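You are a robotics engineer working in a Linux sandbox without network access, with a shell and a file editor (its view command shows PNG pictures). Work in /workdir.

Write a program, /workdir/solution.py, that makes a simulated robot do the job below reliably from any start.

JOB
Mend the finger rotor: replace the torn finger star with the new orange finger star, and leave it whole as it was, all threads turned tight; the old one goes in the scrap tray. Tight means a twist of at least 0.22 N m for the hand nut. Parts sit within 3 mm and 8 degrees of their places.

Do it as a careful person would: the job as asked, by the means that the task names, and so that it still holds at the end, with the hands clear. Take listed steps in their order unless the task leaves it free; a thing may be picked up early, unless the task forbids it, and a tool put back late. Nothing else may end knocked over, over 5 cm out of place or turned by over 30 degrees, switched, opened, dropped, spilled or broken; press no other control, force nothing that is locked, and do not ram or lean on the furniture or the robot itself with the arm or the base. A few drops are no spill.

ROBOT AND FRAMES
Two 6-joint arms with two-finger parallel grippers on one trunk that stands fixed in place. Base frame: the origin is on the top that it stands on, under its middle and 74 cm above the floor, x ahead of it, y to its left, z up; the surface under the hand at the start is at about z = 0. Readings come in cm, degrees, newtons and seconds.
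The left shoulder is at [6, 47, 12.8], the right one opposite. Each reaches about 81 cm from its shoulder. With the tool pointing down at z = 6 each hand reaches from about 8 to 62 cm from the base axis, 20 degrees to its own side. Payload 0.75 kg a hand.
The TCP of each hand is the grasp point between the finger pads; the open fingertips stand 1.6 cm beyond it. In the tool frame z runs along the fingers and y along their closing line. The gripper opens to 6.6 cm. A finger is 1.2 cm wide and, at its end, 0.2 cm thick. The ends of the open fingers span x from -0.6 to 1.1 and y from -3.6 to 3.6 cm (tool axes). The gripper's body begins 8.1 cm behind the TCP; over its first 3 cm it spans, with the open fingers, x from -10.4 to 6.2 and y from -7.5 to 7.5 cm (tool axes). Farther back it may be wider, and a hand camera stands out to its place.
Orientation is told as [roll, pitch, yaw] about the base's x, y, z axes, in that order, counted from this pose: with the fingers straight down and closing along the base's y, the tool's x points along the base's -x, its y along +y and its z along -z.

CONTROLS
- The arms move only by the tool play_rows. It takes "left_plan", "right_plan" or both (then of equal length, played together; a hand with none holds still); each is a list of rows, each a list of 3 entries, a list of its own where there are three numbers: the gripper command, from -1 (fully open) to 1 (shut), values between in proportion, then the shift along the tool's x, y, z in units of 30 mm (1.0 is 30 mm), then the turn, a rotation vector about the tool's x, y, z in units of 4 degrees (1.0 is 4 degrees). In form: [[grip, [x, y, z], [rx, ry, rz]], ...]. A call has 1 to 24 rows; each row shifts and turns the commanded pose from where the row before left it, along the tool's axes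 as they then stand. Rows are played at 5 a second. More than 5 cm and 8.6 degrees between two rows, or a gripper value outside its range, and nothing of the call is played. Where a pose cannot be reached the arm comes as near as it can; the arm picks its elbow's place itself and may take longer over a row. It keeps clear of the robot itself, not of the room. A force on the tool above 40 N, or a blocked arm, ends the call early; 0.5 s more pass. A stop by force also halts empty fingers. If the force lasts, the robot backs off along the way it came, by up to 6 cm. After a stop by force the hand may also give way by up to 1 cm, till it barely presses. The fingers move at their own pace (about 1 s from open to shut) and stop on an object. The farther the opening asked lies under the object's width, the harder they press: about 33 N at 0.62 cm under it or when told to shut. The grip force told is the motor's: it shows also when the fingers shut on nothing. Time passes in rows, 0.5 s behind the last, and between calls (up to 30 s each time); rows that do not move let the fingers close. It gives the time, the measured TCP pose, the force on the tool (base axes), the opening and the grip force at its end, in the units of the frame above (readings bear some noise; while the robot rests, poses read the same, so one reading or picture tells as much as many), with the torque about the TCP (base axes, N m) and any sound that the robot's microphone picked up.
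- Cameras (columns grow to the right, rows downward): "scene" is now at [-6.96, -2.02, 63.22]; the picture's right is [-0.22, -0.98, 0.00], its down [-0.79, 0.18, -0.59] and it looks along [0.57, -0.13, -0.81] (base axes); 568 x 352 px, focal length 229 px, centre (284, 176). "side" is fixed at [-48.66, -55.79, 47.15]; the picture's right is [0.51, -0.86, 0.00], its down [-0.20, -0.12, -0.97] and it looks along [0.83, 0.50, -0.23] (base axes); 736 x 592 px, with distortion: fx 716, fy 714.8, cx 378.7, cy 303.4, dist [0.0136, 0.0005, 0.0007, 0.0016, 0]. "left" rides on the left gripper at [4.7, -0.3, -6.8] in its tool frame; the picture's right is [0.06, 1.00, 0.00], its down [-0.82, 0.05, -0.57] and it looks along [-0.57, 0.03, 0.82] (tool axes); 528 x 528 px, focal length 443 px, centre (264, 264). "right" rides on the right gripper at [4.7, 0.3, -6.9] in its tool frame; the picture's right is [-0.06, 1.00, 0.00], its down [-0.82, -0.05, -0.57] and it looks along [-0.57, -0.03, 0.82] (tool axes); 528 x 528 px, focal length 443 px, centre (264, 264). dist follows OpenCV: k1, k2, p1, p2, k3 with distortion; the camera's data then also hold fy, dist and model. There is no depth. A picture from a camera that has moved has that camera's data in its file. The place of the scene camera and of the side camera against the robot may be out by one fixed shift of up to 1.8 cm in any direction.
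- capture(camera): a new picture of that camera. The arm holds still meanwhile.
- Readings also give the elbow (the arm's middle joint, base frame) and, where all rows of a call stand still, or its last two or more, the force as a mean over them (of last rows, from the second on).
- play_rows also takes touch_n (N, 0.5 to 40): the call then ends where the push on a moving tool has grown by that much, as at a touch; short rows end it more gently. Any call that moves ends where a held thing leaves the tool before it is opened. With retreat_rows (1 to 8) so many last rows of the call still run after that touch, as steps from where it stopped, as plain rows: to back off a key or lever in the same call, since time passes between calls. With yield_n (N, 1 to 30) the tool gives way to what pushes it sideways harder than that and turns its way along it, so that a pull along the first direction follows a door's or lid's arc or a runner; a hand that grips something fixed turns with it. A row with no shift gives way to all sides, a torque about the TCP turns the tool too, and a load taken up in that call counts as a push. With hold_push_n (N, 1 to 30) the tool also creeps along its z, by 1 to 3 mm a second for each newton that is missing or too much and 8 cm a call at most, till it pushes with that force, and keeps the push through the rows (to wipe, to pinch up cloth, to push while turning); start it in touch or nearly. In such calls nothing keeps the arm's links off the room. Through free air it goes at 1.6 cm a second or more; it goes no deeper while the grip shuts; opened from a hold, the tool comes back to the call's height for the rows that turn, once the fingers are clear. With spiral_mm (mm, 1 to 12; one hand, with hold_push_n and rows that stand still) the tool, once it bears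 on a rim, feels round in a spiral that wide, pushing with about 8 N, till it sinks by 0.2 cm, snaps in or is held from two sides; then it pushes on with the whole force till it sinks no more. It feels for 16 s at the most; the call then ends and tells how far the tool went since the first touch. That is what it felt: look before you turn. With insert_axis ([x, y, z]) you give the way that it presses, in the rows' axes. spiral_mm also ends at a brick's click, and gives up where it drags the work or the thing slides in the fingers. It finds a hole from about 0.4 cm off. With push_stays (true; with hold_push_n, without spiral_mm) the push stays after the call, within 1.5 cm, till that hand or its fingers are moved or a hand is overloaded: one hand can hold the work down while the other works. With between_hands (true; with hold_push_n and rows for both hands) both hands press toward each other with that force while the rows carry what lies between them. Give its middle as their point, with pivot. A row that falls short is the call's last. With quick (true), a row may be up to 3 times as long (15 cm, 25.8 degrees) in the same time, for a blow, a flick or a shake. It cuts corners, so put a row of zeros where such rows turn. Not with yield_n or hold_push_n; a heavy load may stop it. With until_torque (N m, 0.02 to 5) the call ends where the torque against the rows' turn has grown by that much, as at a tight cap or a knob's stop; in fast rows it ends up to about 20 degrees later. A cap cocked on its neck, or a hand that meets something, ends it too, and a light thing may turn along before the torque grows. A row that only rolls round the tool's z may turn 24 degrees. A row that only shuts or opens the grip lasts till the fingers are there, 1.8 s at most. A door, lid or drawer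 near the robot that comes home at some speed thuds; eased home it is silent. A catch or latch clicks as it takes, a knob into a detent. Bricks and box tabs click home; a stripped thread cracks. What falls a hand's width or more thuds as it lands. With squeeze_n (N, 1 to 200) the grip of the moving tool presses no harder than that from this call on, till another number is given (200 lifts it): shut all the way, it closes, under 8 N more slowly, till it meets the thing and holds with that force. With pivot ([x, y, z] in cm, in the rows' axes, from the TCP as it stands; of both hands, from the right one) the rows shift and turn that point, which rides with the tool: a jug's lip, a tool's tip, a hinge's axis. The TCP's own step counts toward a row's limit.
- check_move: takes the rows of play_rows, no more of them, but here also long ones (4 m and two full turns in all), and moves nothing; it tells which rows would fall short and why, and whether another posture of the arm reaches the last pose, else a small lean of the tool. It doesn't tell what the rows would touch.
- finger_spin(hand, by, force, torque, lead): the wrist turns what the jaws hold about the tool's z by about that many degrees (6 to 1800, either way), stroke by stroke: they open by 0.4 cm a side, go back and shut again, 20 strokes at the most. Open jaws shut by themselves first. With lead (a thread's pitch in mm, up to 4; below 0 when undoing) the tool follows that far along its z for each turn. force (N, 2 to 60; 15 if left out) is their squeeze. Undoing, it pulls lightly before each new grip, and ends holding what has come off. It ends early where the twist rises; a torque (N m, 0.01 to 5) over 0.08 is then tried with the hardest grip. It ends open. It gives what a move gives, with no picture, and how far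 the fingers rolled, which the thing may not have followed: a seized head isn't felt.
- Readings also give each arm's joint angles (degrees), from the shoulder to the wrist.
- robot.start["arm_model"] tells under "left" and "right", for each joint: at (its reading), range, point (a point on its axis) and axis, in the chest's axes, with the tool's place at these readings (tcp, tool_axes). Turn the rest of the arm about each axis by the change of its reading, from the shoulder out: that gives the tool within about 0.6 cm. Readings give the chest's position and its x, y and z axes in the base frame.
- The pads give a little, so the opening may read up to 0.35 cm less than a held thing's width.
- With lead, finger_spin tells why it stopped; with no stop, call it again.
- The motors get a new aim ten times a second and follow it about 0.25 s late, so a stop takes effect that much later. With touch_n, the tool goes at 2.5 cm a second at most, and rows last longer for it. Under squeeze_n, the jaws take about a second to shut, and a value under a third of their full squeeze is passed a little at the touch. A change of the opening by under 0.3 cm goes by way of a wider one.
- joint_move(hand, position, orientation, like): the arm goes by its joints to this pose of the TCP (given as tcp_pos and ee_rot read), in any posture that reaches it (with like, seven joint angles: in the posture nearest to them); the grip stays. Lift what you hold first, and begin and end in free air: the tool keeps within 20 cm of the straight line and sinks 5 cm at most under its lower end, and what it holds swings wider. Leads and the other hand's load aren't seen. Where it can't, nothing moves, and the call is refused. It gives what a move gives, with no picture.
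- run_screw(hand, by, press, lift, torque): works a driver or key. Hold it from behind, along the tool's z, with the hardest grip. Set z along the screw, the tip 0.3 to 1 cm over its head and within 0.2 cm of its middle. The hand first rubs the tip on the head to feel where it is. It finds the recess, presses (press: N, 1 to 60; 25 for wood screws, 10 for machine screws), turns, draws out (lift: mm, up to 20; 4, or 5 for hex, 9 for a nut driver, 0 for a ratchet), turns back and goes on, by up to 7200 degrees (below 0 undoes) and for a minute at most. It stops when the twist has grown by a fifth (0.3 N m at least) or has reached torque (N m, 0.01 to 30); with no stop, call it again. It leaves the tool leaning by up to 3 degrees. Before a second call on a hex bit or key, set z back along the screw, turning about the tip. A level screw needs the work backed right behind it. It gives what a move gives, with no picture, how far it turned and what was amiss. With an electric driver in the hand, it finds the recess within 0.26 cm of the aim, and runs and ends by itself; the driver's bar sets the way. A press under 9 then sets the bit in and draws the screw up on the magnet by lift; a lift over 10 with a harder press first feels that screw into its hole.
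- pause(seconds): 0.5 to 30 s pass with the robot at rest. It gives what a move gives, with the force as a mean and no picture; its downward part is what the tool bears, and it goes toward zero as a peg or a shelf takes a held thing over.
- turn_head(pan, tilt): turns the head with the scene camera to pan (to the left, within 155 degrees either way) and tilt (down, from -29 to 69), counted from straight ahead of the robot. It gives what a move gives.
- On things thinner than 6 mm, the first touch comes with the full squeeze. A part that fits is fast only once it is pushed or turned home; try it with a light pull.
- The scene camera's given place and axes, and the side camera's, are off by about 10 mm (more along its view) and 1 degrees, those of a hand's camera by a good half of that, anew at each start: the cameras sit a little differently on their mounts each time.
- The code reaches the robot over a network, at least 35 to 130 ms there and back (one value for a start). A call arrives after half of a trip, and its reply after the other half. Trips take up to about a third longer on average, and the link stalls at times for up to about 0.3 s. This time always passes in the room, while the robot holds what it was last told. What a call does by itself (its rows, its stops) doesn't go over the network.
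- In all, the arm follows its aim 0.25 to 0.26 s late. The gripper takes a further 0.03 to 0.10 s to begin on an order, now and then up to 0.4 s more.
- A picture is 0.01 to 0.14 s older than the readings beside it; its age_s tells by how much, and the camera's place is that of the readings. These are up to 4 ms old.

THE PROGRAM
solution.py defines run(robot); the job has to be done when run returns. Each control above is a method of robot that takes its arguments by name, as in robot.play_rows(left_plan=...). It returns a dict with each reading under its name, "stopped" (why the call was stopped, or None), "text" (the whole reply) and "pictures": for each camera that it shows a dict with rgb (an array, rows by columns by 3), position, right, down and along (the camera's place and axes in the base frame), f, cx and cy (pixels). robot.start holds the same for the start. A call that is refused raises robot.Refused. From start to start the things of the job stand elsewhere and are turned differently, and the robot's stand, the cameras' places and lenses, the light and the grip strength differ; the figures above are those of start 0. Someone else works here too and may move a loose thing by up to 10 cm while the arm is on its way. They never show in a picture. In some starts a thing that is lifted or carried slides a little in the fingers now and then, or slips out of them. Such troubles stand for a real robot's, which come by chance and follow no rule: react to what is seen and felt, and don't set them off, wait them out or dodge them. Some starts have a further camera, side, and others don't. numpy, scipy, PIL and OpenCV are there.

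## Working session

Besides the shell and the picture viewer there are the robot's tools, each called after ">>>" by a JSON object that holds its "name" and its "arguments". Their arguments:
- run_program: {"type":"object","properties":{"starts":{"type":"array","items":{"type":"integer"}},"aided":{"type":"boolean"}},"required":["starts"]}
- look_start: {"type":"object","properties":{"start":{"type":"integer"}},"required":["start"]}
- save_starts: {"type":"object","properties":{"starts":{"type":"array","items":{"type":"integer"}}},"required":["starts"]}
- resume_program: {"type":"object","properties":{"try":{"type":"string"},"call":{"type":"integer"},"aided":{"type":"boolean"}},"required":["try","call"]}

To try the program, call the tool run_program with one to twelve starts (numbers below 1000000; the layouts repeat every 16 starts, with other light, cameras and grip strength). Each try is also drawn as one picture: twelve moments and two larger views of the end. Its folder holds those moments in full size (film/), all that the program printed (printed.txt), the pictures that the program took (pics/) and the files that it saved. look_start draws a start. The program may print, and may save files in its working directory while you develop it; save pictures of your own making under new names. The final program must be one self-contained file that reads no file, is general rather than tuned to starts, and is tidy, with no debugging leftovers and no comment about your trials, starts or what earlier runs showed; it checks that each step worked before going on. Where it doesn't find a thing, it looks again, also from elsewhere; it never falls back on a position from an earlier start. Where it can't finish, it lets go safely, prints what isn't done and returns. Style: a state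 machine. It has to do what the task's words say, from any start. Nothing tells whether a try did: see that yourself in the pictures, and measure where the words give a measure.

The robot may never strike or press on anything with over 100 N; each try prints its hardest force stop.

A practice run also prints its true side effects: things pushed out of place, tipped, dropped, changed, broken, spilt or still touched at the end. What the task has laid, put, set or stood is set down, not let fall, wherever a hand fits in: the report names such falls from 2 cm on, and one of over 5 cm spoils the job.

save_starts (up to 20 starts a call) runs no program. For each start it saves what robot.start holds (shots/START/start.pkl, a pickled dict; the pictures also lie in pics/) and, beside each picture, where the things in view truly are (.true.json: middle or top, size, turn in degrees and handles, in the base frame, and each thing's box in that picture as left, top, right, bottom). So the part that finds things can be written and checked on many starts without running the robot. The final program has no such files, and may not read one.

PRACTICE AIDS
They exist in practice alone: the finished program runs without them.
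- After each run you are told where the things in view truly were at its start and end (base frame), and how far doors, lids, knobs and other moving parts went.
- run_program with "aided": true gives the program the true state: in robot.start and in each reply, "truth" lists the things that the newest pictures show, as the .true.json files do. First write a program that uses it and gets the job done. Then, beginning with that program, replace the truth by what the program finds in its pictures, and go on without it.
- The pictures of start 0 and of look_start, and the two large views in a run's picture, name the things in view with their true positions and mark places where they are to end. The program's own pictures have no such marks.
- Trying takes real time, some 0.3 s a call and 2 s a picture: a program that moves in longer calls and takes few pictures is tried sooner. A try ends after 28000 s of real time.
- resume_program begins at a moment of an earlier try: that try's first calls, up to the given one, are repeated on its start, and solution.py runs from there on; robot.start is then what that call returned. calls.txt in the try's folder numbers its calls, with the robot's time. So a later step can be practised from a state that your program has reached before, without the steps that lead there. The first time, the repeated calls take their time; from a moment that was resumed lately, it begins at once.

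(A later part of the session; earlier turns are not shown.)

```bash
cd /workdir; ls; ls src dev; wc -l src/*.py; cat dev/build.sh; cat dev/harness.py
```

```text
__pycache__
dev
pics
runs
shots
solution.py
src
start0
v
dev:
base.py
build.sh
bundle.py
common.py
d1.pkl
d2.pkl
e1.py
e2.py
e3.py
e4.py
e5.py
e6.py
harness.py
hover.pkl
kin.py
lib.py
mont.py
moved.py
replay.py
src_v1
src_v2
t1.py
t10.py
t11.py
t12.py
t13.py
t14.py
t15.py
t16.py
t17.py
t18.py
t19.py
t2.py
t20.py
t21.py
t3.py
t4.py
t5.py
t6.py
t7.py
t8.py
t9.py
vis0.py

src:
p1_geom.py
p2_shapes.py
p3_vision.py
p3b_find.py
p4_arm.py
p5_bench.py
p6_job.py
  107 src/p1_geom.py
  208 src/p2_shapes.py
  192 src/p3_vision.py
  131 src/p3b_find.py
  313 src/p4_arm.py
  249 src/p5_bench.py
  502 src/p6_job.py
 1702 total
#!/bin/bash
# dev/build.sh [run call]  : development build, optionally replaying an earlier run
cd /workdir; (cat src/p*.py; [ -n "$1" ] && echo "REPLAY=('$1',$2)"; cat dev/harness.py) > solution.py; python3 -m py_compile solution.py


# ======================================================= development harness
import pickle, time, traceback, os
np.set_printoptions(precision=2, suppress=True, linewidth=200)
_log = []
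_notes = open("notes.txt", "w")
_replay = pickle.load(open('/workdir/runs/%s/log.pkl' % REPLAY[0], 'rb'))[:REPLAY[1] + 1] if 'REPLAY' in globals() else []
def dbg(*a):
    print('[%d]' % (len(_log) - 1), *a, file=_notes, flush=True)
def d6(A, B):
    return difference(A, B) * [1, 1, 1, 1 / DEG, 1 / DEG, 1 / DEG]
def p6(T):
    return d6(T, pose())
class _Log:
    def __init__(s, robot):
        s.robot, s.start, s.Refused = robot, _replay[0][2] if _replay else robot.start, robot.Refused
        _log.append(('start', {}, s.start))
    def __getattr__(s, n):
        def f(**kw):
            if len(_log) < len(_replay):
                assert _replay[len(_log)][0] == n, ('replay differs', len(_log), n)
                _log.append(_replay[len(_log)]); return _log[-1][2]
            r = getattr(s.robot, n)(**kw); _log.append((n, kw, r))
            side = kw.get('hand') or ('left' if 'left_plan' in kw else 'right' if 'right_plan' in kw else None)
            if side and n != 'check_move':
                extra = [l for l in r['text'].split('\n') if not l.startswith(('time', 'left_', 'right_', 'chest', 'head', 'left joints', 'right joints'))]
                dbg('   .', '' if n == 'play_rows' else n, side[0], len(kw.get(side + '_plan', [])), {k: v for k, v in kw.items() if not k.endswith('_plan') and k != 'hand'} or '', 't', r['time'], r[side + '_tcp_pos'], r[side + '_ee_rot'],
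                    'F', r[side + '_ft_force'], 'T', r[side + '_ft_torque'], 'w', r[side + '_width'], r[side + '_grasp_force'], 'STOP ' + str(r['stopped']) if r['stopped'] else '', [e for e in extra if not e.startswith('stopped')] or '')
            return r
        return f
_run = run
def run(robot):
    t = time.time()
    try:
        _run(_Log(robot))
    except Exception:
        dbg(traceback.format_exc()); print(traceback.format_exc()[-600:])
    dbg('real %.0f s, cpu %.0f s' % (time.time() - t, time.process_time()))
    pickle.dump(_log, open('log.pkl', 'wb'))
def tr(name):
    n = {'new star': 'orange finger star', 'green star': 'green finger star', 'torn star': 'torn finger star'}.get(name, name)
    return [(t['centre'], t['yaw'], t['tilt']) for t in _log[-1][2].get('truth', []) if t['name'] == n and not (abs(t['centre'][0] - 23.5) < .2 and t['centre'][2] < 10.5 and t['centre'][2] > 4)]
```

```bash
cd /workdir; cat src/p1_geom.py src/p2_shapes.py
```

```text
"""Mend the finger rotor: swap its torn finger star for the new orange one.

Lengths are in cm; angles are in radians unless a name or call says degrees.
Poses are 4 x 4 matrices in the base frame. A part's own frame has its origin
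in the middle of its underside, z up its bore and x toward a corner of its hub.
"""
import functools
import itertools
from collections import namedtuple

import cv2
import numpy as np
from scipy.optimize import least_squares
from scipy.spatial.transform import Rotation

# ---------------------------------------------------------------- geometry

DEG = np.pi / 180
UP = np.array([0.0, 0.0, 1.0])
TOOL_DOWN = np.diag([-1.0, 1.0, -1.0])


def pose(p=(0, 0, 0), R=None):
    T = np.eye(4)
    T[:3, 3] = p
    if R is not None:
        T[:3, :3] = R
    return T


def inv(T):
    return pose(-T[:3, :3].T @ T[:3, 3], T[:3, :3].T)


def apply(T, X):
    return np.asarray(X, float) @ T[:3, :3].T + T[:3, 3]


def unit(v):
    return v / np.maximum(np.linalg.norm(v, axis=-1, keepdims=True), 1e-9)


def turn(rotvec):
    return Rotation.from_rotvec(rotvec).as_matrix()


def upright(p, yaw=0.0):
    return pose(p, turn(yaw * UP))


def tool_down(p, yaw, lean=np.zeros(3)):
    """A tool that points down but for the rotation vector lean, its camera looking along the heading yaw."""
    return pose(p, turn(lean) @ turn(yaw * UP) @ TOOL_DOWN)


def lean_of(T):
    """The rotation vector by which a pose's z leans from the vertical, be it up or down."""
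    axis = np.cross(UP, T[:3, 2]) * np.sign(T[2, 2])
    return unit(axis) * np.arccos(min(abs(T[2, 2]), 1))


def yaw_of(T):
    level = turn(-lean_of(T)) @ T[:3, 1]
    return np.arctan2(-level[0], level[1])


def tilt_of(T):
    return np.arccos(np.clip(T[2, 2], -1, 1))


def shifted(T, d):
    return pose(d) @ T


def at_height(T, z):
    return shifted(T, (0, 0, z - T[2, 3]))


def twist(x, pivot=np.zeros(3)):
    """The motion that shifts the pivot by x[:3] and turns about it by x[3:]."""
    R = turn(x[3:])
    return pose(pivot + x[:3] - R @ pivot, R)


def difference(A, B):
    """Shift and rotation vector that take pose B to pose A."""
    return np.r_[A[:3, 3] - B[:3, 3], Rotation.from_matrix(A[:3, :3] @ B[:3, :3].T).as_rotvec()]


def spread(flat, height, tilt_deg, yaw_deg):
    """Standard deviations for the six freedoms of a pose."""
    return np.array([flat, flat, height, tilt_deg * DEG, tilt_deg * DEG, yaw_deg * DEG])


def wrap(angle, period=2 * np.pi):
    return (angle + period / 2) % period - period / 2


def heading(angle):
    return np.array([np.cos(angle), np.sin(angle), 0.0])


def apart(A, B):
    """Distance between two poses, seen from above."""
    return np.linalg.norm(A[:2, 3] - B[:2, 3])


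# ------------------------------------------------------------------ shapes
# A shape tells its outline as seen from an eye (points, their tangents, the way
# out of the body, the tint inside) and which points it hides from that eye.

ANY, GREEN, WARM, BLUE, RED, DARK, PALE = range(7)


def hexagon(across_flats):
    return circle(across_flats / np.sqrt(3), 6)


def circle(radius, n=48, lobe=0.0):
    a = np.arange(n) * 2 * np.pi / n
    return (radius + lobe * np.cos(6 * a))[:, None] * np.c_[np.cos(a), np.sin(a)]


def rectangle(a, b):
    return np.array([[a, b], [-a, b], [-a, -b], [a, -b]]) / 2


def behind_solid(normals, offsets, eye, points):
    """Whether the sight lines to the points pass through a convex solid."""
    along = (points - eye) @ normals.T
    along[np.abs(along) < 1e-9] = 1e-9
    t = (offsets - normals @ eye) / along
    enter = np.where(along < 0, t, 0).max(1).clip(min=0)
    return enter < np.where(along > 0, t, 1).min(1).clip(max=1)


class Outline:
    """Collects outline samples."""

    def __init__(self):
        self.rows = []

    def add(self, points, tangent, out, tint):
        self.rows.append((points, np.broadcast_to(tangent, points.shape),
                          np.broadcast_to(out, points.shape), np.full(len(points), tint)))

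    def arrays(self):
        return [np.concatenate(column) for column in zip(*self.rows)]


class Rod:
    """One tapered finger of a star."""
    ROOT, TIP, HEIGHT = 1.8, 7.5, 0.625

    def __init__(self, angle, tint, length=TIP):
        self.way, self.tint, self.length = heading(angle), tint, length

    def spine(self, r):
        return self.HEIGHT * UP + np.multiply.outer(r, self.way)

    def radius(self, r):
        return np.interp(r, [self.ROOT, self.TIP], [0.532, 0.364])

    def edges(self, eye):
        found = Outline()
        r = np.arange(self.ROOT + 0.6, self.length - 0.3, 0.31)
        end = self.spine(self.length)
        side = unit(np.cross(self.way, end - eye))
        for s in (side, -side):
            found.add(self.spine(r) + np.outer(self.radius(r), s), self.way, s, self.tint)
        if self.length == self.TIP:
            sight = unit(end - eye)
            out = unit(self.way - (self.way @ sight) * sight)
            across = np.cross(self.way, side)
            across *= np.sign(across @ out)
            tip = max(end + 0.285 * across, end - 0.2 * self.way + 0.364 * across, key=lambda p: p @ out)
            found.add(np.tile(tip, (3, 1)), side, out, self.tint)
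        return found.arrays()

    def hides(self, eye, points):
        sight, origin = unit(points - eye), eye - self.HEIGHT * UP
        b = sight @ self.way
        r = (origin @ self.way - b * (sight @ origin)) / np.maximum(1 - b * b, 1e-6)
        r = r.clip(self.ROOT, self.length - 0.2)
        nearest = self.spine(r) - eye
        t = (nearest * sight).sum(1)
        gap = np.linalg.norm(nearest - t[:, None] * sight, axis=1)
        return (gap < self.radius(r) + 0.1) & (t < np.linalg.norm(points - eye, axis=1) - 0.1)


class Prism:
    """A polygon drawn out along z; one of many corners counts as round."""

    def __init__(self, corners, low, high, tint, bore=None, crease=False, centre=(0, 0)):
        self.corners, self.low, self.high = corners + centre, low, high
        self.tint, self.bore, self.crease = tint, bore, crease
        hull = corners if len(corners) <= 8 else circle(np.linalg.norm(corners, axis=1).mean(), 16)
        normals = self.normals(hull)
        self.planes = np.vstack([self.lifted(normals, 0), UP, -UP])
        self.offsets = np.r_[(normals * (hull + centre)).sum(1), high, -low] - 0.02

    @staticmethod
    def normals(corners):
        side = np.roll(corners, -1, 0) - corners
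        return unit(np.c_[side[:, 1], -side[:, 0]])

    @staticmethod
    def lifted(flat, z):
        return np.c_[flat, np.full(len(flat), z)]

    @classmethod
    def rim(cls, corners):
        """Samples round a polygon, with their outward normals."""
        normals = cls.normals(corners)
        if len(corners) > 8:
            return corners, unit(normals + np.roll(normals, 1, 0))
        side = np.roll(corners, -1, 0) - corners
        counts = np.clip(np.linalg.norm(side, axis=1) / 0.3, 2, 20).astype(int)
        k = np.repeat(np.arange(len(corners)), counts)
        u = np.concatenate([np.linspace(0.15, 0.85, n) for n in counts])
        return corners[k] + u[:, None] * side[k], normals[k]

    def edges(self, eye):
        found = Outline()

        def add_rim(p, n, z, rise, tint):
            found.add(self.lifted(p, z), np.cross(UP, self.lifted(n, 0)), self.lifted(n, rise), tint)

        p, n = self.rim(self.corners)
        front = ((eye[:2] - p) * n).sum(1) > 0
        for z, rise in ((self.high, 1), (self.low, -1)):
            face_seen = (eye[2] - z) * rise > 0
            add_rim(p[front != face_seen], n[front != face_seen], z, rise, self.tint)
            if face_seen and self.crease:
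                add_rim(p[front], n[front], z, 0, ANY)
            if face_seen and self.bore is not None:
                add_rim(*self.rim(self.bore), z, 0, ANY)
        facing = ((eye[:2] - self.corners) * self.normals(self.corners)).sum(1) > 0
        heights = np.linspace(self.low + 0.2, self.high - 0.2, max(2, int((self.high - self.low) / 0.4)))
        for corner in self.corners[facing != np.roll(facing, 1)]:
            found.add(np.c_[np.tile(corner, (len(heights), 1)), heights], UP,
                      np.r_[corner - self.corners.mean(0), 0], self.tint)
        return found.arrays()

    def hides(self, eye, points):
        return behind_solid(self.planes, self.offsets, eye, points)


class Jaw:
    """One wedge-shaped finger of a gripper, in the tool frame."""
    TIP, FAR, NEAR, THICK = 1.6, -0.2, 0.794, 0.174
    FAR_SLOPE, NEAR_SLOPE, INNER_SLOPE, OUTER_SLOPE = 0.361, 0.197, 0.1, 0.448

    def __init__(self, side, opening):
        self.side, self.half = side, opening / 2 - 0.005

    def edges(self, eye):
        s, found = self.side, Outline()
        far = np.array([self.FAR, s * self.half, self.TIP])
        outer = np.array([self.NEAR, s * (self.half + self.THICK), self.TIP])
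        for start, run, out, n in (
                (far, np.array([self.NEAR - self.FAR, 0, 0]), [0, -s, 1.0], 12),
                (far, 5 * np.array([-self.FAR_SLOPE, s * self.INNER_SLOPE, -1]), [-1.0, -s, 0], 25),
                (outer, 2.5 * np.array([self.NEAR_SLOPE, s * self.OUTER_SLOPE, -1]), [1.0, s, 0], 25)):
            found.add(start + np.outer(np.linspace(0.1, 0.9, n), run), unit(run), out, DARK)
        return found.arrays()

    def hides(self, eye, points):
        s = self.side
        normals = np.array([[0, 0, 1], [-1, 0, self.FAR_SLOPE], [1, 0, self.NEAR_SLOPE],
                            [0, -s, -self.INNER_SLOPE], [0, s, self.OUTER_SLOPE]])
        offsets = normals[:, 2] * self.TIP + [0, -self.FAR, self.NEAR, -self.half, self.half + self.THICK]
        return behind_solid(normals, offsets + 0.08, eye, points)


def jaws(opening):
    return [Jaw(-1, opening), Jaw(1, opening)]


def star(tint, first_deg, length=Rod.TIP):
    fingers = [Rod((first_deg + 60 * k) * DEG, tint, length) for k in range(6)]
    return [Prism(hexagon(3.6), 0, 2.4, tint, hexagon(1.79))] + fingers


# height, radius: its size; width: between the jaws; pinch: height of the fingertips on it;
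# hexed: whether it has six sides to be gripped by
Kind = namedtuple("Kind", "shapes tint height radius width pinch hexed")
KINDS = {
    "hand nut": Kind([Prism(circle(1.98, 72, 0.132), 0.69, 2.19, DARK, circle(0.63, 16)),
                      Prism(circle(1.28, 24), 0, 0.69, ANY)], DARK, 2.3, 2.1, 3.75, 0.95, True),
    "pressure ring": Kind([Prism(circle(2.4), 0, 1.0, ANY, circle(1.035, 24), crease=True)],
                          PALE, 1.0, 2.4, 4.8, 0.35, False),
    "green star": Kind(star(GREEN, 0), GREEN, 2.4, 7.5, 3.6, 1.3, True),
    "spacer": Kind([Prism(circle(1.91), 0, 1.6, PALE, circle(1.03, 24))], PALE, 1.6, 1.9, 3.8, 0.6, False),
    "torn star": Kind(star(WARM, 30), WARM, 2.4, 7.5, 3.6, 1.4, True),
    "new star": Kind(star(WARM, 30), WARM, 2.4, 7.5, 3.6, 1.4, True),
}

# The height of each part's underside on the rotor.
SEATS = {"torn star": 11.0, "new star": 11.0, "spacer": 13.4, "green star": 15.0,
         "pressure ring": 17.4, "hand nut": 18.4}
THREAD_TOP, SHAFT_TOP, PITCH = 19.5, 19.8, 0.175
SHAFT = [Prism(hexagon(1.7), 11.0, 17.9, ANY), Prism(circle(0.6, 16), 17.9, SHAFT_TOP, ANY)]
TRAY_SIDE, TRAY_RIM, TRAY_FLOOR = 20.0, 3.5, 0.4
TRAY = [Prism(rectangle(TRAY_SIDE, TRAY_SIDE), 0.3, TRAY_RIM, RED)]
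LEAFLET_WIDTH, LEAFLET_DEPTH, LEAFLET_HEIGHT, LEAFLET_SLOPE = 42.0, 19.3, 27.0, 2.0

PLATE = [Prism(rectangle(9.9, 13.84), 0, 1.18, BLUE)] + [
    Prism(hexagon(1.18), 1.18, 1.75, ANY, centre=(x, y)) for x in (-3.6, 3.6) for y in (-5.5, 5.5)]
ROTOR_FOOT = [(PLATE, pose())] + [(KINDS[name].shapes, pose((0, 0, z))) for name, z in (
    ("new star", 3.0), ("spacer", 5.4), ("green star", 7.0), ("spacer", 9.4))]


def rotor_model(stack):
    return ROTOR_FOOT + [(KINDS[name].shapes, pose((0, 0, SEATS[name]))) for name in stack]
```

```bash
cd /workdir; cat src/p3_vision.py src/p3b_find.py
```

```text
# ------------------------------------------------------------------ vision
# An item is a list of shapes with a pose; a model is a list of items.

Fit = namedtuple("Fit", "pose quality count covariance")


class Picture:
    """A white-balanced picture with a tint for each pixel, and the camera's pose."""

    def __init__(self, shot, camera=None):
        self.f, self.centre = shot["f"], np.array([shot["cx"], shot["cy"]]) - 0.5
        self.camera = self.told_pose(shot) if camera is None else camera
        rgb = shot["rgb"].astype(np.float32)
        some = rgb[::4, ::4].reshape(-1, 3)
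        top = some.max(1)
        grey = some[(top > 50) & (top < 245) & (top - some.min(1) < 0.25 * top)]
        white = np.median(grey, 0) if len(grey) > 100 else np.float32(140)
        self.rgb = cv2.GaussianBlur(rgb / white, (0, 0), 0.7)
        self.hue, saturation, value = cv2.split(cv2.cvtColor(self.rgb, cv2.COLOR_RGB2HSV))
        chroma = saturation * value
        vivid = (saturation > 0.4) & (chroma >= 0.12)
        self.tint = np.zeros(value.shape, np.uint8)
        self.tint[(saturation < 0.3) & (value >= 0.5)] = PALE
        self.tint[(value < 0.5) & (chroma < 0.12)] = DARK
        for tint, low, high in ((RED, -1, 11), (WARM, 11, 42), (GREEN, 95, 165), (BLUE, 190, 240), (RED, 345, 361)):
            self.tint[vivid & (self.hue >= low) & (self.hue < high)] = tint
        self.size = np.array(value.shape[::-1])

    @staticmethod
    def told_pose(shot):
        axes = np.array([shot["right"], shot["down"], shot["along"]]).T
        return pose(shot["position"], Rotation.from_matrix(axes).as_matrix())

    @property
    def eye(self):
        return self.camera[:3, 3]

    def project(self, points):
        local = apply(inv(self.camera), points)
        return local[..., :2] / np.maximum(local[..., 2:], 0.5) * self.f + self.centre

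    def ground(self, pixels, z):
        """Where the sight lines through the pixels meet the height z."""
        flat = (np.asarray(pixels, float) - self.centre) / self.f
        sight = np.concatenate([flat, np.ones_like(flat[..., :1])], -1) @ self.camera[:3, :3].T
        return self.eye + sight * ((z - self.eye[2]) / np.minimum(sight[..., 2:], -1e-3))

    def within(self, pixels, margin=0):
        return ((pixels >= margin) & (pixels <= self.size - 1 - margin)).all(-1)

    def lookup(self, image, pixels):
        """An image's values at the pixels, zero outside."""
        at = np.rint(pixels).clip(0, self.size - 1).astype(int)
        return image[at[..., 1], at[..., 0]] * self.within(pixels)

    def mask(self, tint, blur):
        return cv2.GaussianBlur((self.tint == tint).astype(np.float32), (0, 0), blur)

    def directions(self, points, tangents, outs):
        """Pixels of outline samples, with their unit tangents and outward normals."""
        pixels = self.project(points)
        tangent = unit(self.project(points + 0.01 * tangents) - pixels)
        normal = np.c_[tangent[:, 1], -tangent[:, 0]]
        normal *= np.sign(((self.project(points + 0.01 * outs) - pixels) * normal).sum(1))[:, None]
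        return pixels, tangent, normal

    def nearest_edges(self, pixels, tangent, normal, tints, reach):
        """For each sample the offset of the likeliest edge along its normal, and a weight."""
        steps = np.arange(-reach - 3, reach + 4.0)
        grid = (pixels[:, None] + steps[:, None] * normal[:, None]).astype(np.float32)
        aside = tangent[:, None].astype(np.float32)
        profile = sum(cv2.remap(self.rgb, grid + k * aside, None, cv2.INTER_LINEAR,
                                borderMode=cv2.BORDER_REPLICATE) for k in (-1, 0, 1)) / 3
        seen = cv2.remap(self.tint, grid, None, cv2.INTER_NEAREST, borderMode=cv2.BORDER_REPLICATE)
        slope = np.linalg.norm(profile[:, 2:] - profile[:, :-2], axis=2)
        before, here, after = slope[:, 1:-3], slope[:, 2:-2], slope[:, 3:-1]
        wanted = tints[:, None]
        suits = np.where(wanted == ANY, 0.6, (seen[:, :-6] == wanted) * np.where(seen[:, 6:] == wanted, 0.25, 1))
        score = ((here >= before) & (here >= after) & (here > 0.04)) * suits * np.minimum(here, 0.35)
        score *= np.exp(-0.5 * (steps[3:-3] / reach) ** 2)
        best = np.arange(len(pixels)), score.argmax(1)
        a, b, c = before[best], here[best], after[best]
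        offset = steps[best[1] + 3] + (0.5 * (a - c) / np.minimum(a - 2 * b + c, -1e-6)).clip(-1, 1)
        return offset, np.clip(score[best] / 0.2, 0, 1)


def placed(model, T):
    return [(shapes, T @ where) for shapes, where in model]


def hidden(model, eye, points):
    covered = np.zeros(len(points), bool)
    for shapes, T in model:
        local_eye, local = apply(inv(T), eye), apply(inv(T), points)
        for shape in shapes:
            covered |= shape.hides(local_eye, local)
    return covered


def outline(model, eye, blockers=()):
    """The outline samples of a model that neither it nor the blockers hide."""
    singles = [([shape], T) for shapes, T in model for shape in shapes]
    found, owners = Outline(), []
    for k, ((shape,), T) in enumerate(singles):
        points, tangents, outs, tints = shape.edges(apply(inv(T), eye))
        found.rows.append((apply(T, points), tangents @ T[:3, :3].T, outs @ T[:3, :3].T, tints))
        owners += [k] * len(points)
    columns, owners = found.arrays(), np.array(owners)
    covered = hidden(blockers, eye, columns[0])
    for k, single in enumerate(singles):
        covered |= hidden([single], eye, columns[0]) & (owners != k)
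    return [column[~covered] for column in columns]


def fit(picture, model, T, sigma, reaches=(8, 5, 3, 2, 2), blockers=(), height=0.0):
    """Refine the model's pose T on the picture's edges.

    sigma says how far the pose may be off, about the point so high on the model's axis.
    The quality is the share of the visible outline that lies on edges.
    """
    pivot, prior, x = apply(T, height * UP), np.diag(1 / np.square(sigma)), np.zeros(6)
    for reach in reaches:
        points, tangents, outs, tints = outline(placed(model, twist(x, pivot) @ T), picture.eye, blockers)
        pixels, tangent, normal = picture.directions(points, tangents, outs)
        local = apply(inv(picture.camera), points)
        keep = picture.within(pixels, 4) & (local[:, 2] > 2)
        if keep.sum() < 10:
            return Fit(T, 0.0, 0, np.linalg.inv(prior))
        points, local, normal = points[keep], local[keep], normal[keep]
        offset, weight = picture.nearest_edges(pixels[keep], tangent[keep], normal, tints[keep], reach)
        pull = np.c_[normal, -(normal * local[:, :2]).sum(1) / local[:, 2]] * picture.f / local[:, 2:]
        pull = pull @ picture.camera[:3, :3].T
        J, step = np.c_[pull, np.cross(points - pivot - x[:3], pull)], np.zeros(6)
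        for scale in (reach, reach / 2, max(0.6, reach / 4), max(0.6, reach / 4)):
            w = weight / (1 + ((offset - J @ step) / scale) ** 2) ** 2 / 1.5 ** 2
            information = J.T @ (J * w[:, None]) + prior
            step = np.linalg.solve(information, J.T @ (w * offset) - prior @ x)
        x = np.r_[x[:3] + step[:3], Rotation.from_matrix(turn(step[3:]) @ turn(x[3:])).as_rotvec()]
    good = (weight > 0.1) & (np.abs(offset - J @ step) < 1.2)
    return Fit(twist(x, pivot) @ T, good.mean(), int(good.sum()), np.linalg.inv(information))


def grid(*axes):
    return np.stack(np.meshgrid(*axes, indexing="ij"), -1).reshape(-1, len(axes))


def span(half, step):
    return np.arange(-half, half + step / 2, step)


def colour_probes(model):
    """Points in the coloured bodies of a model, with their tints."""
    points, tints = [], []
    for shapes, T in model:
        for shape in shapes:
            if isinstance(shape, Rod):
                inside = shape.spine(np.linspace(2.5, shape.length - 0.2, 7))
            elif shape.tint == BLUE:
                inside = shape.lifted(0.93 * shape.rim(shape.corners)[0][::2], shape.high)
            else:
                continue
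            points.append(apply(T, inside))
            tints += [shape.tint] * len(inside)
    return np.vstack(points), np.array(tints)


def sweep(picture, model, T, shifts, yaws, blur):
    """The shift and turn of the model that puts most of it on its colours, with that share."""
    points, tints = colour_probes(model)
    masks = {tint: picture.mask(tint, blur) for tint in set(tints)}
    best = (-1.0, T)
    for yaw in yaws:
        turned = T @ upright((0, 0, 0), yaw)
        pixels = picture.project(apply(turned, points) + shifts[:, None])
        score = sum(picture.lookup(mask, pixels[:, tints == tint]).sum(1) for tint, mask in masks.items())
        if score.max() / len(points) > best[0]:
            best = (score.max() / len(points), shifted(turned, shifts[score.argmax()]))
    return best


def fit_mount(shot, told_mount, opening):
    """Where a hand camera truly sits in its tool frame, judged by the jaws in its picture."""
    picture, model = Picture(shot, told_mount), [(jaws(opening), pose())]
    points, tangents, outs, _ = outline(model, picture.eye)
    normal = picture.directions(points, tangents, outs)[2]
    shifts = grid(span(1.6, 0.1), span(1.6, 0.1), span(2.25, 0.25)) @ told_mount[:3, :3].T
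    pixels, dark = picture.project(points[::2] + shifts[:, None]), picture.mask(DARK, 3)
    inner, outer = pixels - 5 * normal[::2], pixels + 5 * normal[::2]
    score = ((picture.lookup(dark, inner) - picture.lookup(dark, outer)) * picture.within(outer)).sum(1)
    return fit(picture, model, pose(shifts[score.argmax()]), spread(1, 1, 1, 1), (12, 8, 5, 3, 2, 2))


# ------------------------------------------------------------------ finders
# They redraw a picture as seen from above and slide a pattern over it.

CELL = 0.2
PLAN_X, PLAN_Y = np.arange(-12, 68, CELL), np.arange(-64, 64, CELL)


def plan_view(picture, image, z):
    """The image laid on the height z; its rows run along x and its columns along y."""
    points = grid(PLAN_X, PLAN_Y, [z])
    pixels = picture.project(points)
    seen = picture.within(pixels) & ((points - picture.eye) @ picture.camera[:3, 2] > 1)
    shape = len(PLAN_X), len(PLAN_Y)
    view = cv2.remap(image, pixels.astype(np.float32).reshape(*shape, 2), None, cv2.INTER_LINEAR,
                     borderMode=cv2.BORDER_REPLICATE)
    return view, seen.reshape(shape)


def pattern_plane(radius):
    """The cells round a pattern's middle, as complex numbers."""
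    steps = np.arange(-round(radius / CELL), round(radius / CELL) + 1) * CELL
    return steps[:, None] + 1j * steps


def slide(view, pattern):
    return cv2.filter2D(view.astype(np.float32), -1, pattern.astype(np.float32), borderType=cv2.BORDER_CONSTANT)


def balanced(inside, outside):
    return inside / inside.sum() - outside / outside.sum()


def peaks(scores, yaws, count):
    """The best places in score maps that stand for the yaws, as (score, pose)."""
    best, which, found = np.max(scores, 0), np.argmax(scores, 0), []
    for _ in range(count):
        i, j = np.unravel_index(best.argmax(), best.shape)
        found.append((best[i, j], upright((PLAN_X[i], PLAN_Y[j], 0), yaws[which[i, j]])))
        cv2.circle(best, (int(j), int(i)), int(3 / CELL), -9, -1)
    return found


def matches(view, radius, yaws, pattern, count=1):
    """The best places for a pattern, which tells its inside and its outside among the cells round it."""
    plane = pattern_plane(radius)
    return peaks([slide(view, balanced(*pattern(plane * np.exp(-1j * yaw)))) for yaw in yaws], yaws, count)


def star_places(picture, kind, count):
    def pattern(cells):
        r = np.abs(cells)
        aside = r * np.abs(np.sin(wrap(np.angle(cells / complex(*kind.shapes[1].way[:2])), 60 * DEG)))
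        return (aside < 0.45) & (r < 7.4), (aside > 1) & (r > 3.5) & (r < 9)

    view, seen = plan_view(picture, picture.mask(kind.tint, 0.6), Rod.HEIGHT)
    return matches(view * seen, 9, np.arange(0, 60, 4) * DEG, pattern, count)


def disc_places(picture, kind, count):
    body = kind.shapes[0]
    grey = cv2.GaussianBlur(picture.rgb.mean(2), (0, 0), 0.6)
    view, seen = plan_view(picture, grey, body.high)
    along_x, along_y = np.gradient(cv2.GaussianBlur(view, (0, 0), 0.7))
    slope = (along_x + 1j * along_y) * seen
    field = slope ** 2 / (np.abs(slope) ** 2 + 0.012 ** 2)
    plane = pattern_plane(3.4)
    r, outer, bore = np.abs(plane), *(np.linalg.norm(rim, axis=1).mean() for rim in (body.corners, body.bore))
    rims = np.exp(-((r - outer) / CELL) ** 2) + (kind.tint == PALE) * np.exp(-((r - bore) / CELL) ** 2)
    pattern = rims / rims.sum() * np.exp(2j * np.angle(plane))
    score = slide(field.real, pattern.real) + slide(field.imag, pattern.imag)
    face = (r > bore + 0.2) & (r < outer - 0.2)
    score *= slide(plan_view(picture, picture.mask(kind.tint, 0.6), body.high)[0] * seen, face / face.sum())
    return peaks([score], [0.0], count)


def likely_places(picture, name, count=4):
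    """Where a part may lie on the table, best first."""
    kind = KINDS[name]
    is_star = len(kind.shapes) > 2
    found = (star_places if is_star else disc_places)(picture, kind, count)
    return [T for score, T in found if score > 0.25]


def find_tray(picture):
    """The scrap tray's pose, or None."""
    def pattern(cells):
        out = np.maximum(np.abs(cells.real), np.abs(cells.imag)) - TRAY_SIDE / 2
        return (out < 0) & (out > -2.5), (out > 0) & (out < 2.5)

    view, seen = plan_view(picture, picture.mask(RED, 0.6), TRAY_RIM / 2)
    (score, T), = matches((view - 0.5) * seen, 18, np.arange(-45, 45, 5) * DEG, pattern)
    return fit(picture, [(TRAY, pose())], T, spread(1.5, 0.05, 0.1, 6), (14, 8, 5, 3)).pose if score > 0.4 else None


def find_leaflet(picture):
    """The pose of the middle of the leaflet's lower edge, with x to its back; or None."""
    def pattern(cells):
        band, beyond = np.abs(cells.real) < 4, np.abs(cells.imag) - LEAFLET_WIDTH / 2
        return band & (cells.real > 0) & (beyond < 0), band & (beyond < 5) & ((cells.real < 0) | (beyond > 1.5))

    paper = cv2.morphologyEx(picture.rgb.mean(2), cv2.MORPH_CLOSE, np.ones((5, 5)))
    view, seen = plan_view(picture, (paper - 1).clip(0, 0.25) / 0.25, 0)
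    (score, T), = matches(view * seen, 27, span(45, 3) * DEG, pattern)
    return T if score > 0.35 else None


def find_rotor(picture, stack):
    """The rotor's fit in a picture of the whole table, or None."""
    view, seen = plan_view(picture, picture.mask(BLUE, 0.6), 1.2)
    green = plan_view(picture, picture.mask(GREEN, 0.6), 7.6)[0] * seen
    r = np.abs(pattern_plane(14))
    score = slide(view * seen, balanced(r < 7, (r > 10) & (r < 14))) * slide(green, (r < 8) / (r < 8).sum())
    (_, T), = peaks([score], [0.0], 1)
    model = rotor_model(stack)
    _, T = sweep(picture, model, T, grid(span(5, 0.5), span(5, 0.5), [0]), np.arange(-90, 90, 5) * DEG, 1.5)
    _, T = sweep(picture, model, T, grid(span(1, 0.25), span(1, 0.25), span(3, 1)), span(4, 2) * DEG, 1)
    found = fit(picture, model, T, spread(1, 1.5, 1.5, 3), (3, 2, 2), height=8)
    return found if found.quality > 0.4 else None


def blots(picture, balls):
    """A mask of the balls (x, y, z, radius) in the picture."""
    mask = np.zeros(picture.tint.shape, np.uint8)
    depths = (balls[:, :3] - picture.eye) @ picture.camera[:3, 2]
    for pixel, depth, radius in zip(picture.project(balls[:, :3]), depths, balls[:, 3]):
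        if depth > radius:
            stretch = np.hypot(1, np.linalg.norm(pixel - picture.centre) / picture.f)
            cv2.circle(mask, tuple(int(c) for c in pixel), int(radius / depth * picture.f * min(stretch, 1.5)), 1, -1)
    return mask
```

```bash
cd /workdir; cat src/p4_arm.py
```

```text
# -------------------------------------------------------------------- arms

class Trouble(Exception):
    """A step did not work."""


class Chain:
    """The kinematics of one arm, as the robot's own model gives them."""

    def __init__(self, start, side):
        model = start["arm_model"][side]
        self.moving = [k for k, (low, high) in enumerate(model["range"]) if high > low]
        chest = pose(start["chest position"], Rotation.from_matrix(np.array(start["chest axes"]).T).as_matrix())
        self.rest = np.radians(model["at"])[self.moving]
        self.limits = np.radians(model["range"])[self.moving]
        self.points = apply(chest, model["point"])[self.moving]
        self.axes = unit(np.array(model["axis"])[self.moving]) @ chest[:3, :3].T
        self.tool = chest @ pose(model["tcp"], Rotation.from_matrix(np.array(model["tool_axes"]).T).as_matrix())
        self.shoulder = self.points[1]
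        self.upper, self.fore, self.hand = (np.linalg.norm(b - a) for a, b in (
            self.points[[1, 2]], self.points[[2, 4]], (self.points[4], self.tool[:3, 3])))
        self.rest_angles = self.planar(self.tool)

    def forward(self, q):
        """The tool's pose and the Jacobian at the joint angles q."""
        T, points, axes = np.eye(4), [], []
        for point, axis, R in zip(self.points, self.axes, turn(self.axes * (q - self.rest)[:, None])):
            points.append(apply(T, point))
            axes.append(T[:3, :3] @ axis)
            T = T @ pose(point - R @ point, R)
        T = T @ self.tool
        return T, np.c_[np.cross(axes, T[:3, 3] - np.array(points)), axes].T

    def planar(self, T):
        """Joint angles for a tool that points about down, each up to a constant; None out of reach."""
        upper, fore = self.upper, self.fore
        wrist = T[:3, 3] - self.hand * T[:3, 2] - self.shoulder
        reach = np.linalg.norm(wrist)
        if reach > upper + fore - 0.3 or np.hypot(*wrist[:2]) < 12:
            return None
        bearing = np.arctan2(wrist[1], wrist[0])
        bend = np.arccos((reach ** 2 - upper ** 2 - fore ** 2) / (2 * upper * fore))
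        lean = np.arccos(wrist[2] / reach) - np.arctan2(fore * np.sin(bend), upper + fore * np.cos(bend))
        pitch = np.arctan2(T[:3, 2] @ heading(bearing), T[2, 2]) % (2 * np.pi)
        return np.array([bearing * np.sign(self.axes[0, 2]), lean, bend, 0, pitch - lean - bend,
                         (yaw_of(T) - bearing) * np.sign(self.axes[5, 2])])

    def guess(self, T, margin=4 * DEG):
        """Joint angles near those of the pose; None where the arm cannot take it."""
        angles = self.planar(T)
        if angles is None:
            return None
        q = wrap(self.rest + angles - self.rest_angles)
        if abs(T[:3, 2] @ heading(self.bearing(T[:3, 3]) + np.pi / 2)) > 0.05:
            q = self.solve(T, q)
        return q if ((q > self.limits[:, 0] + margin) & (q < self.limits[:, 1] - margin)).all() else None

    def bearing(self, p):
        return np.arctan2(*(p - self.shoulder)[1::-1])

    def ceiling(self, T):
        """The greatest height to which the tool can be raised from the pose."""
        hand = self.hand * T[:3, 2]
        room = (self.upper + self.fore - 0.9) ** 2 - np.square((T[:3, 3] - hand - self.shoulder)[:2]).sum()
        return self.shoulder[2] + np.sqrt(room) + hand[2] if room > 0 else -np.inf

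    def bones(self, T):
        """The shoulder, the elbow, the wrist and the TCP."""
        wrist = T[:3, 3] - self.hand * T[:3, 2]
        way, reach = unit(wrist - self.shoulder), np.linalg.norm(wrist - self.shoulder)
        along = min((reach ** 2 + self.upper ** 2 - self.fore ** 2) / (2 * reach), self.upper)
        elbow = self.shoulder + along * way + np.sqrt(self.upper ** 2 - along ** 2) * unit(UP - way[2] * way)
        return np.array([self.shoulder, elbow, wrist, T[:3, 3]])

    def solve(self, T, q):
        for _ in range(20):
            now, J = self.forward(q)
            error = difference(T, now)
            if np.abs(error).max() < 1e-4:
                break
            step = np.linalg.solve(J.T @ J + 1e-6 * np.eye(6), J.T @ error)
            q = q + step * min(1, 0.3 / np.abs(step).max())
        return q


class Arm:
    """One arm, moved in true poses.

    The joints' zero errors and the camera's mount come from the calibration. Friction gives each
    joint a dead band; its aim within that band is tracked, and the slack is taken up ahead of a move.
    """
    DEAD_BAND = np.array([0.17, 1.1, 0.42, 0.2, 0.3, 0.33]) * DEG
    STIFFNESS = np.array([1.5, 1.6, 2.9, 0.25, 0.75, 0.12]) / DEG
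    FELT_SHARE = np.array([0.3, 0.45, 0.4, 0, 0.3, 0])
    FELT_BIAS = np.array([0, -0.3, 0, 0, 0, 0]) * DEG
    FULL_OPENING = 6.6

    def __init__(self, robot, side):
        self.robot, self.side, self.chain = robot, side, Chain(robot.start, side)
        self.note(robot.start)
        self.zero_error, self.aim, self.grip = np.zeros(6), self.q, -1.0
        self.told_mount = inv(self.chain.forward(self.q)[0]) @ Picture.told_pose(robot.start["pictures"][side])
        self.mount = self.told_mount
        self.load, self.in_hand = None, None

    def note(self, reply):
        """Take in the readings of a reply."""
        side, self.reply = self.side, reply
        axes = Rotation.from_euler("xyz", reply[side + "_ee_rot"], degrees=True).as_matrix() @ TOOL_DOWN
        angles = np.radians(reply[side + "_joint angles"])[self.chain.moving]
        self.q = self.chain.solve(pose(reply[side + "_tcp_pos"], axes), angles)
        self.opening = reply[side + "_width"]
        self.force, self.torque = (np.array(reply[side + name]) for name in ("_ft_force", "_ft_torque"))

    def felt_slack(self):
        """How far the joints' aims lie from their angles, judged by the motors' torques."""
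        T, J = self.chain.forward(self.q)
        at_wrist = J[:3, :3] + np.cross(J[3:, :3].T, -self.chain.hand * T[:3, 2]).T
        return -np.r_[self.force @ at_wrist / 100, self.torque @ J[3:, 3:]] / self.STIFFNESS - self.FELT_BIAS

    def take_as_free(self):
        """An arm that touches nothing is within the dead bands of its aims."""
        tracked, felt = np.clip([self.aim - self.q, self.felt_slack()], -self.DEAD_BAND, self.DEAD_BAND)
        self.aim = self.q + tracked + self.FELT_SHARE * (felt - tracked)

    def command_for(self, aim):
        """The pose to command so that the joints, which sag under the arm's weight, take this aim."""
        shoulder, _, wrist, _ = self.chain.bones(self.chain.forward(aim)[0])
        sag = np.array([0, 0.15 + 0.023 * np.hypot(*(wrist - shoulder)[:2]), 0.4, 0, 0, 0]) * DEG
        return self.chain.forward(aim - sag)[0]

    @property
    def tool(self):
        return self.chain.forward(self.q + self.zero_error)[0]

    @property
    def carried(self):
        """The pose of the load."""
        return self.tool @ self.in_hand

    @property
    def jaws(self):
        return [(jaws(self.opening), self.tool)]

    @property
    def blockers(self):
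        """What the hand and its load hide from the camera."""
        return self.jaws + ([(KINDS[self.load].shapes, self.carried)] if self.load else [])

    def reaches(self, T):
        return T[2, 3] <= self.chain.ceiling(T) and self.chain.guess(T) is not None

    def joints_for(self, T):
        q = self.chain.guess(T, margin=0)
        if q is None:
            raise Trouble(f"the {self.side} arm cannot reach {np.round(T[:3, 3], 1)}")
        return self.chain.solve(T, q) - self.zero_error

    def look(self):
        shot = self.robot.capture(camera=self.side)["pictures"][self.side]
        return Picture(shot, self.tool @ self.mount)

    def still(self, rows):
        return [[self.grip, [0, 0, 0], [0, 0, 0]]] * rows

    def play(self, rows, **options):
        """Gives why the call was stopped, if so."""
        self.note(self.robot.play_rows(**{self.side + "_plan": rows}, **options))
        if self.reply["stopped"]:
            self.aim = self.q + self.felt_slack()
        return self.reply["stopped"]

    def take_aims(self, aims, rest):
        """Give the joints these aims in turn, then stand still for some rows."""
        rows, commands = [], [self.command_for(aim) for aim in [self.aim] + aims]
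        for A, B in zip(commands, commands[1:]):
            step = difference(inv(A) @ B, pose())
            n = int(np.ceil(max(np.linalg.norm(step[:3]) / 4.9, np.linalg.norm(step[3:]) / (8.4 * DEG), 1e-6)))
            rows += [[self.grip, (step[:3] / 3 / n).tolist(), (step[3:] / (4 * DEG) / n).tolist()]] * n
        rows += self.still(rest)
        self.aim = aims[-1]
        for k in range(0, len(rows), 24):
            if self.play(rows[k:k + 24]):
                raise Trouble(f"the {self.side} arm was {self.reply['stopped']}")

    def drive(self, path):
        """Take the joints through a list of angles, one row each."""
        aims, slack = [], self.aim - self.q
        for last, q in zip([self.q] + path, path):
            slack = np.clip(slack + (q - last) * self.DEAD_BAND / (0.02 * DEG), -self.DEAD_BAND, self.DEAD_BAND)
            aims.append(q + slack)
        self.take_aims(aims, rest=1)
        self.take_as_free()

    def move(self, T, step=3.5):
        """Go straight to the pose, by so much a row."""
        here, goal = self.tool, self.joints_for(T)
        distance = np.linalg.norm(T[:3, 3] - here[:3, 3])
        some = [self.chain.forward(self.q + (goal - self.q) * u)[0] for u in np.linspace(0, 1, 5)]
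        swing = sum(np.linalg.norm(difference(A, B)[3:]) for A, B in zip(some, some[1:]))
        n = int(np.ceil(max(distance / step, swing / (7.2 * DEG), 1e-6)))
        path = []
        for u in np.arange(1, n + 1) / n:
            q = self.q + (goal - self.q) * u + self.zero_error
            on_line = pose(here[:3, 3] + (T[:3, 3] - here[:3, 3]) * u, self.chain.forward(q)[0][:3, :3])
            path.append(self.chain.solve(on_line, q) - self.zero_error)
        self.drive(path)

    def glide(self, poses):
        """Go through closely spaced poses, leaving out those that a row can span."""
        kept = [self.tool]
        for T, following in zip(poses, poses[1:]):
            step = difference(following, kept[-1])
            if np.linalg.norm(step[:3]) > 3.5 or np.linalg.norm(step[3:]) > 7.5 * DEG:
                kept.append(T)
        self.drive([self.joints_for(T) for T in kept[1:] + poses[-1:]])

    def settle(self, T, tolerance, ahead, tries=8):
        """Creep up on the pose until the point so far ahead of the TCP is within the tolerance.

        Joints that have little to do are left at rest, and the others make up for them.
        """
        target = T @ pose(ahead * UP)
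        for _ in range(tries):
            now, J = self.chain.forward(self.q + self.zero_error)
            error = difference(target, now @ pose(ahead * UP)) / tolerance
            if np.abs(error).max() <= 1:
                return
            J[:3] += np.cross(J[3:].T, ahead * now[:3, 2]).T
            J /= tolerance[:, None]
            free, step = list(range(6)), np.linalg.solve(J, error)
            for joint in (1, 2, 5, 0, 3, 4):
                fewer = [k for k in free if k != joint]
                trial = np.zeros(6)
                trial[fewer] = np.linalg.lstsq(J[:, fewer], error, rcond=None)[0] if fewer else []
                if np.abs(error - J @ trial).max() < 0.6:
                    free, step = fewer, trial
            self.drive([self.q + step])

    def bear(self, push):
        """Bear down with so many newtons (below zero: pull up), by the shoulder alone. Gives the rise."""
        height, slack = self.tool[2, 3], np.zeros(6)
        lever = -self.chain.forward(self.q)[1][2, 1] / 100
        slack[1] = np.sign(push) * self.DEAD_BAND[1] + push * lever / self.STIFFNESS[1]
        self.take_aims([self.q + slack], rest=2)
        return self.tool[2, 3] - height

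    def sink_to(self, height, step):
        """Lower the load straight down till its underside is at this height."""
        self.move(shifted(self.tool, (height - self.carried[2, 3]) * UP), step)

    def touch_down(self, height):
        """Bear down lightly till the load stands at about this height, and take the push off again."""
        for _ in range(4):
            if self.bear(3) > -0.1 or self.carried[2, 3] < height + 0.05:
                break
        self.bear(0)

    def roll_room(self, way):
        """How far the hand can still turn that way, with its sign."""
        return self.chain.limits[5, int(way > 0)] - way * 12 * DEG - self.q[5]

    def roll(self, angle, step=24 * DEG, **options):
        """Turn the hand about its own axis, anticlockwise as seen from above. Gives why it stopped early, if so."""
        n = int(np.ceil(abs(angle) / step))
        for k in range(0, n, 24):
            rows = [[self.grip, [0, 0, 0], [0, 0, float(-angle / n / (4 * DEG))]]] * min(24, n - k)
            self.aim = self.aim + np.eye(6)[5] * angle / n * len(rows)
            if self.play(rows, **options):
                break
        return self.reply["stopped"] if n else None

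    def set_jaws(self, opening):
        self.grip = float(np.clip(1 - 2 * opening / self.FULL_OPENING, -1, 1))
        self.play(self.still(1))
        if opening:
            self.take_as_free()


class Calibration:
    """Joint zero errors, camera mounts and the rotor's pose, from pictures of the jaws and the rotor."""
    PRIOR = np.r_[np.array([1.2, 0.6, 0.6, 2.5, 2.0, 2.5]) * DEG, spread(0.7, 0.7, 0.4, 0.4)]

    def __init__(self, arms, rotor):
        self.arms, self.rough_rotor, self.rotor = arms, rotor, rotor
        self.x, self.sights = np.zeros(3 + 12 * len(arms)), []

    def unpack(self, x, arm):
        own = x[3 + 12 * self.arms.index(arm):][:12]
        rotor = self.rough_rotor @ upright((x[0], x[1], 0), x[2])
        return rotor, own[:6], arm.told_mount @ twist(own[6:])

    def add(self, arm, picture, found, height=None):
        """Add a fit of the rotor (about the point so high on its axis), or of the jaws."""
        floor = spread(0.01, 0.01, 0.1, 0.1) if height is None else spread(0.03, 0.03, 0.08, 0.08)
        weight = np.linalg.inv(np.linalg.cholesky(found.covariance + np.diag(floor ** 2)))
        self.sights.append((arm, arm.q, inv(picture.camera) @ found.pose, height, weight))
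        self.x = least_squares(self.misfit, self.x, loss="soft_l1", f_scale=3, max_nfev=12).x
        for each in self.arms:
            self.rotor, each.zero_error, each.mount = self.unpack(self.x, each)

    def misfit(self, x):
        rows = [x / np.r_[3, 3, 10 * DEG, np.tile(self.PRIOR, len(self.arms))]]
        for arm, q, seen, height, weight in self.sights:
            rotor, zero_error, mount = self.unpack(x, arm)
            if height is None:
                rows.append(weight @ difference(mount @ seen, pose()))
            else:
                camera, up = arm.chain.forward(q + zero_error)[0] @ mount, pose(height * UP)
                rows.append(weight @ difference(camera @ seen @ up, rotor @ up))
        return np.concatenate(rows)
```

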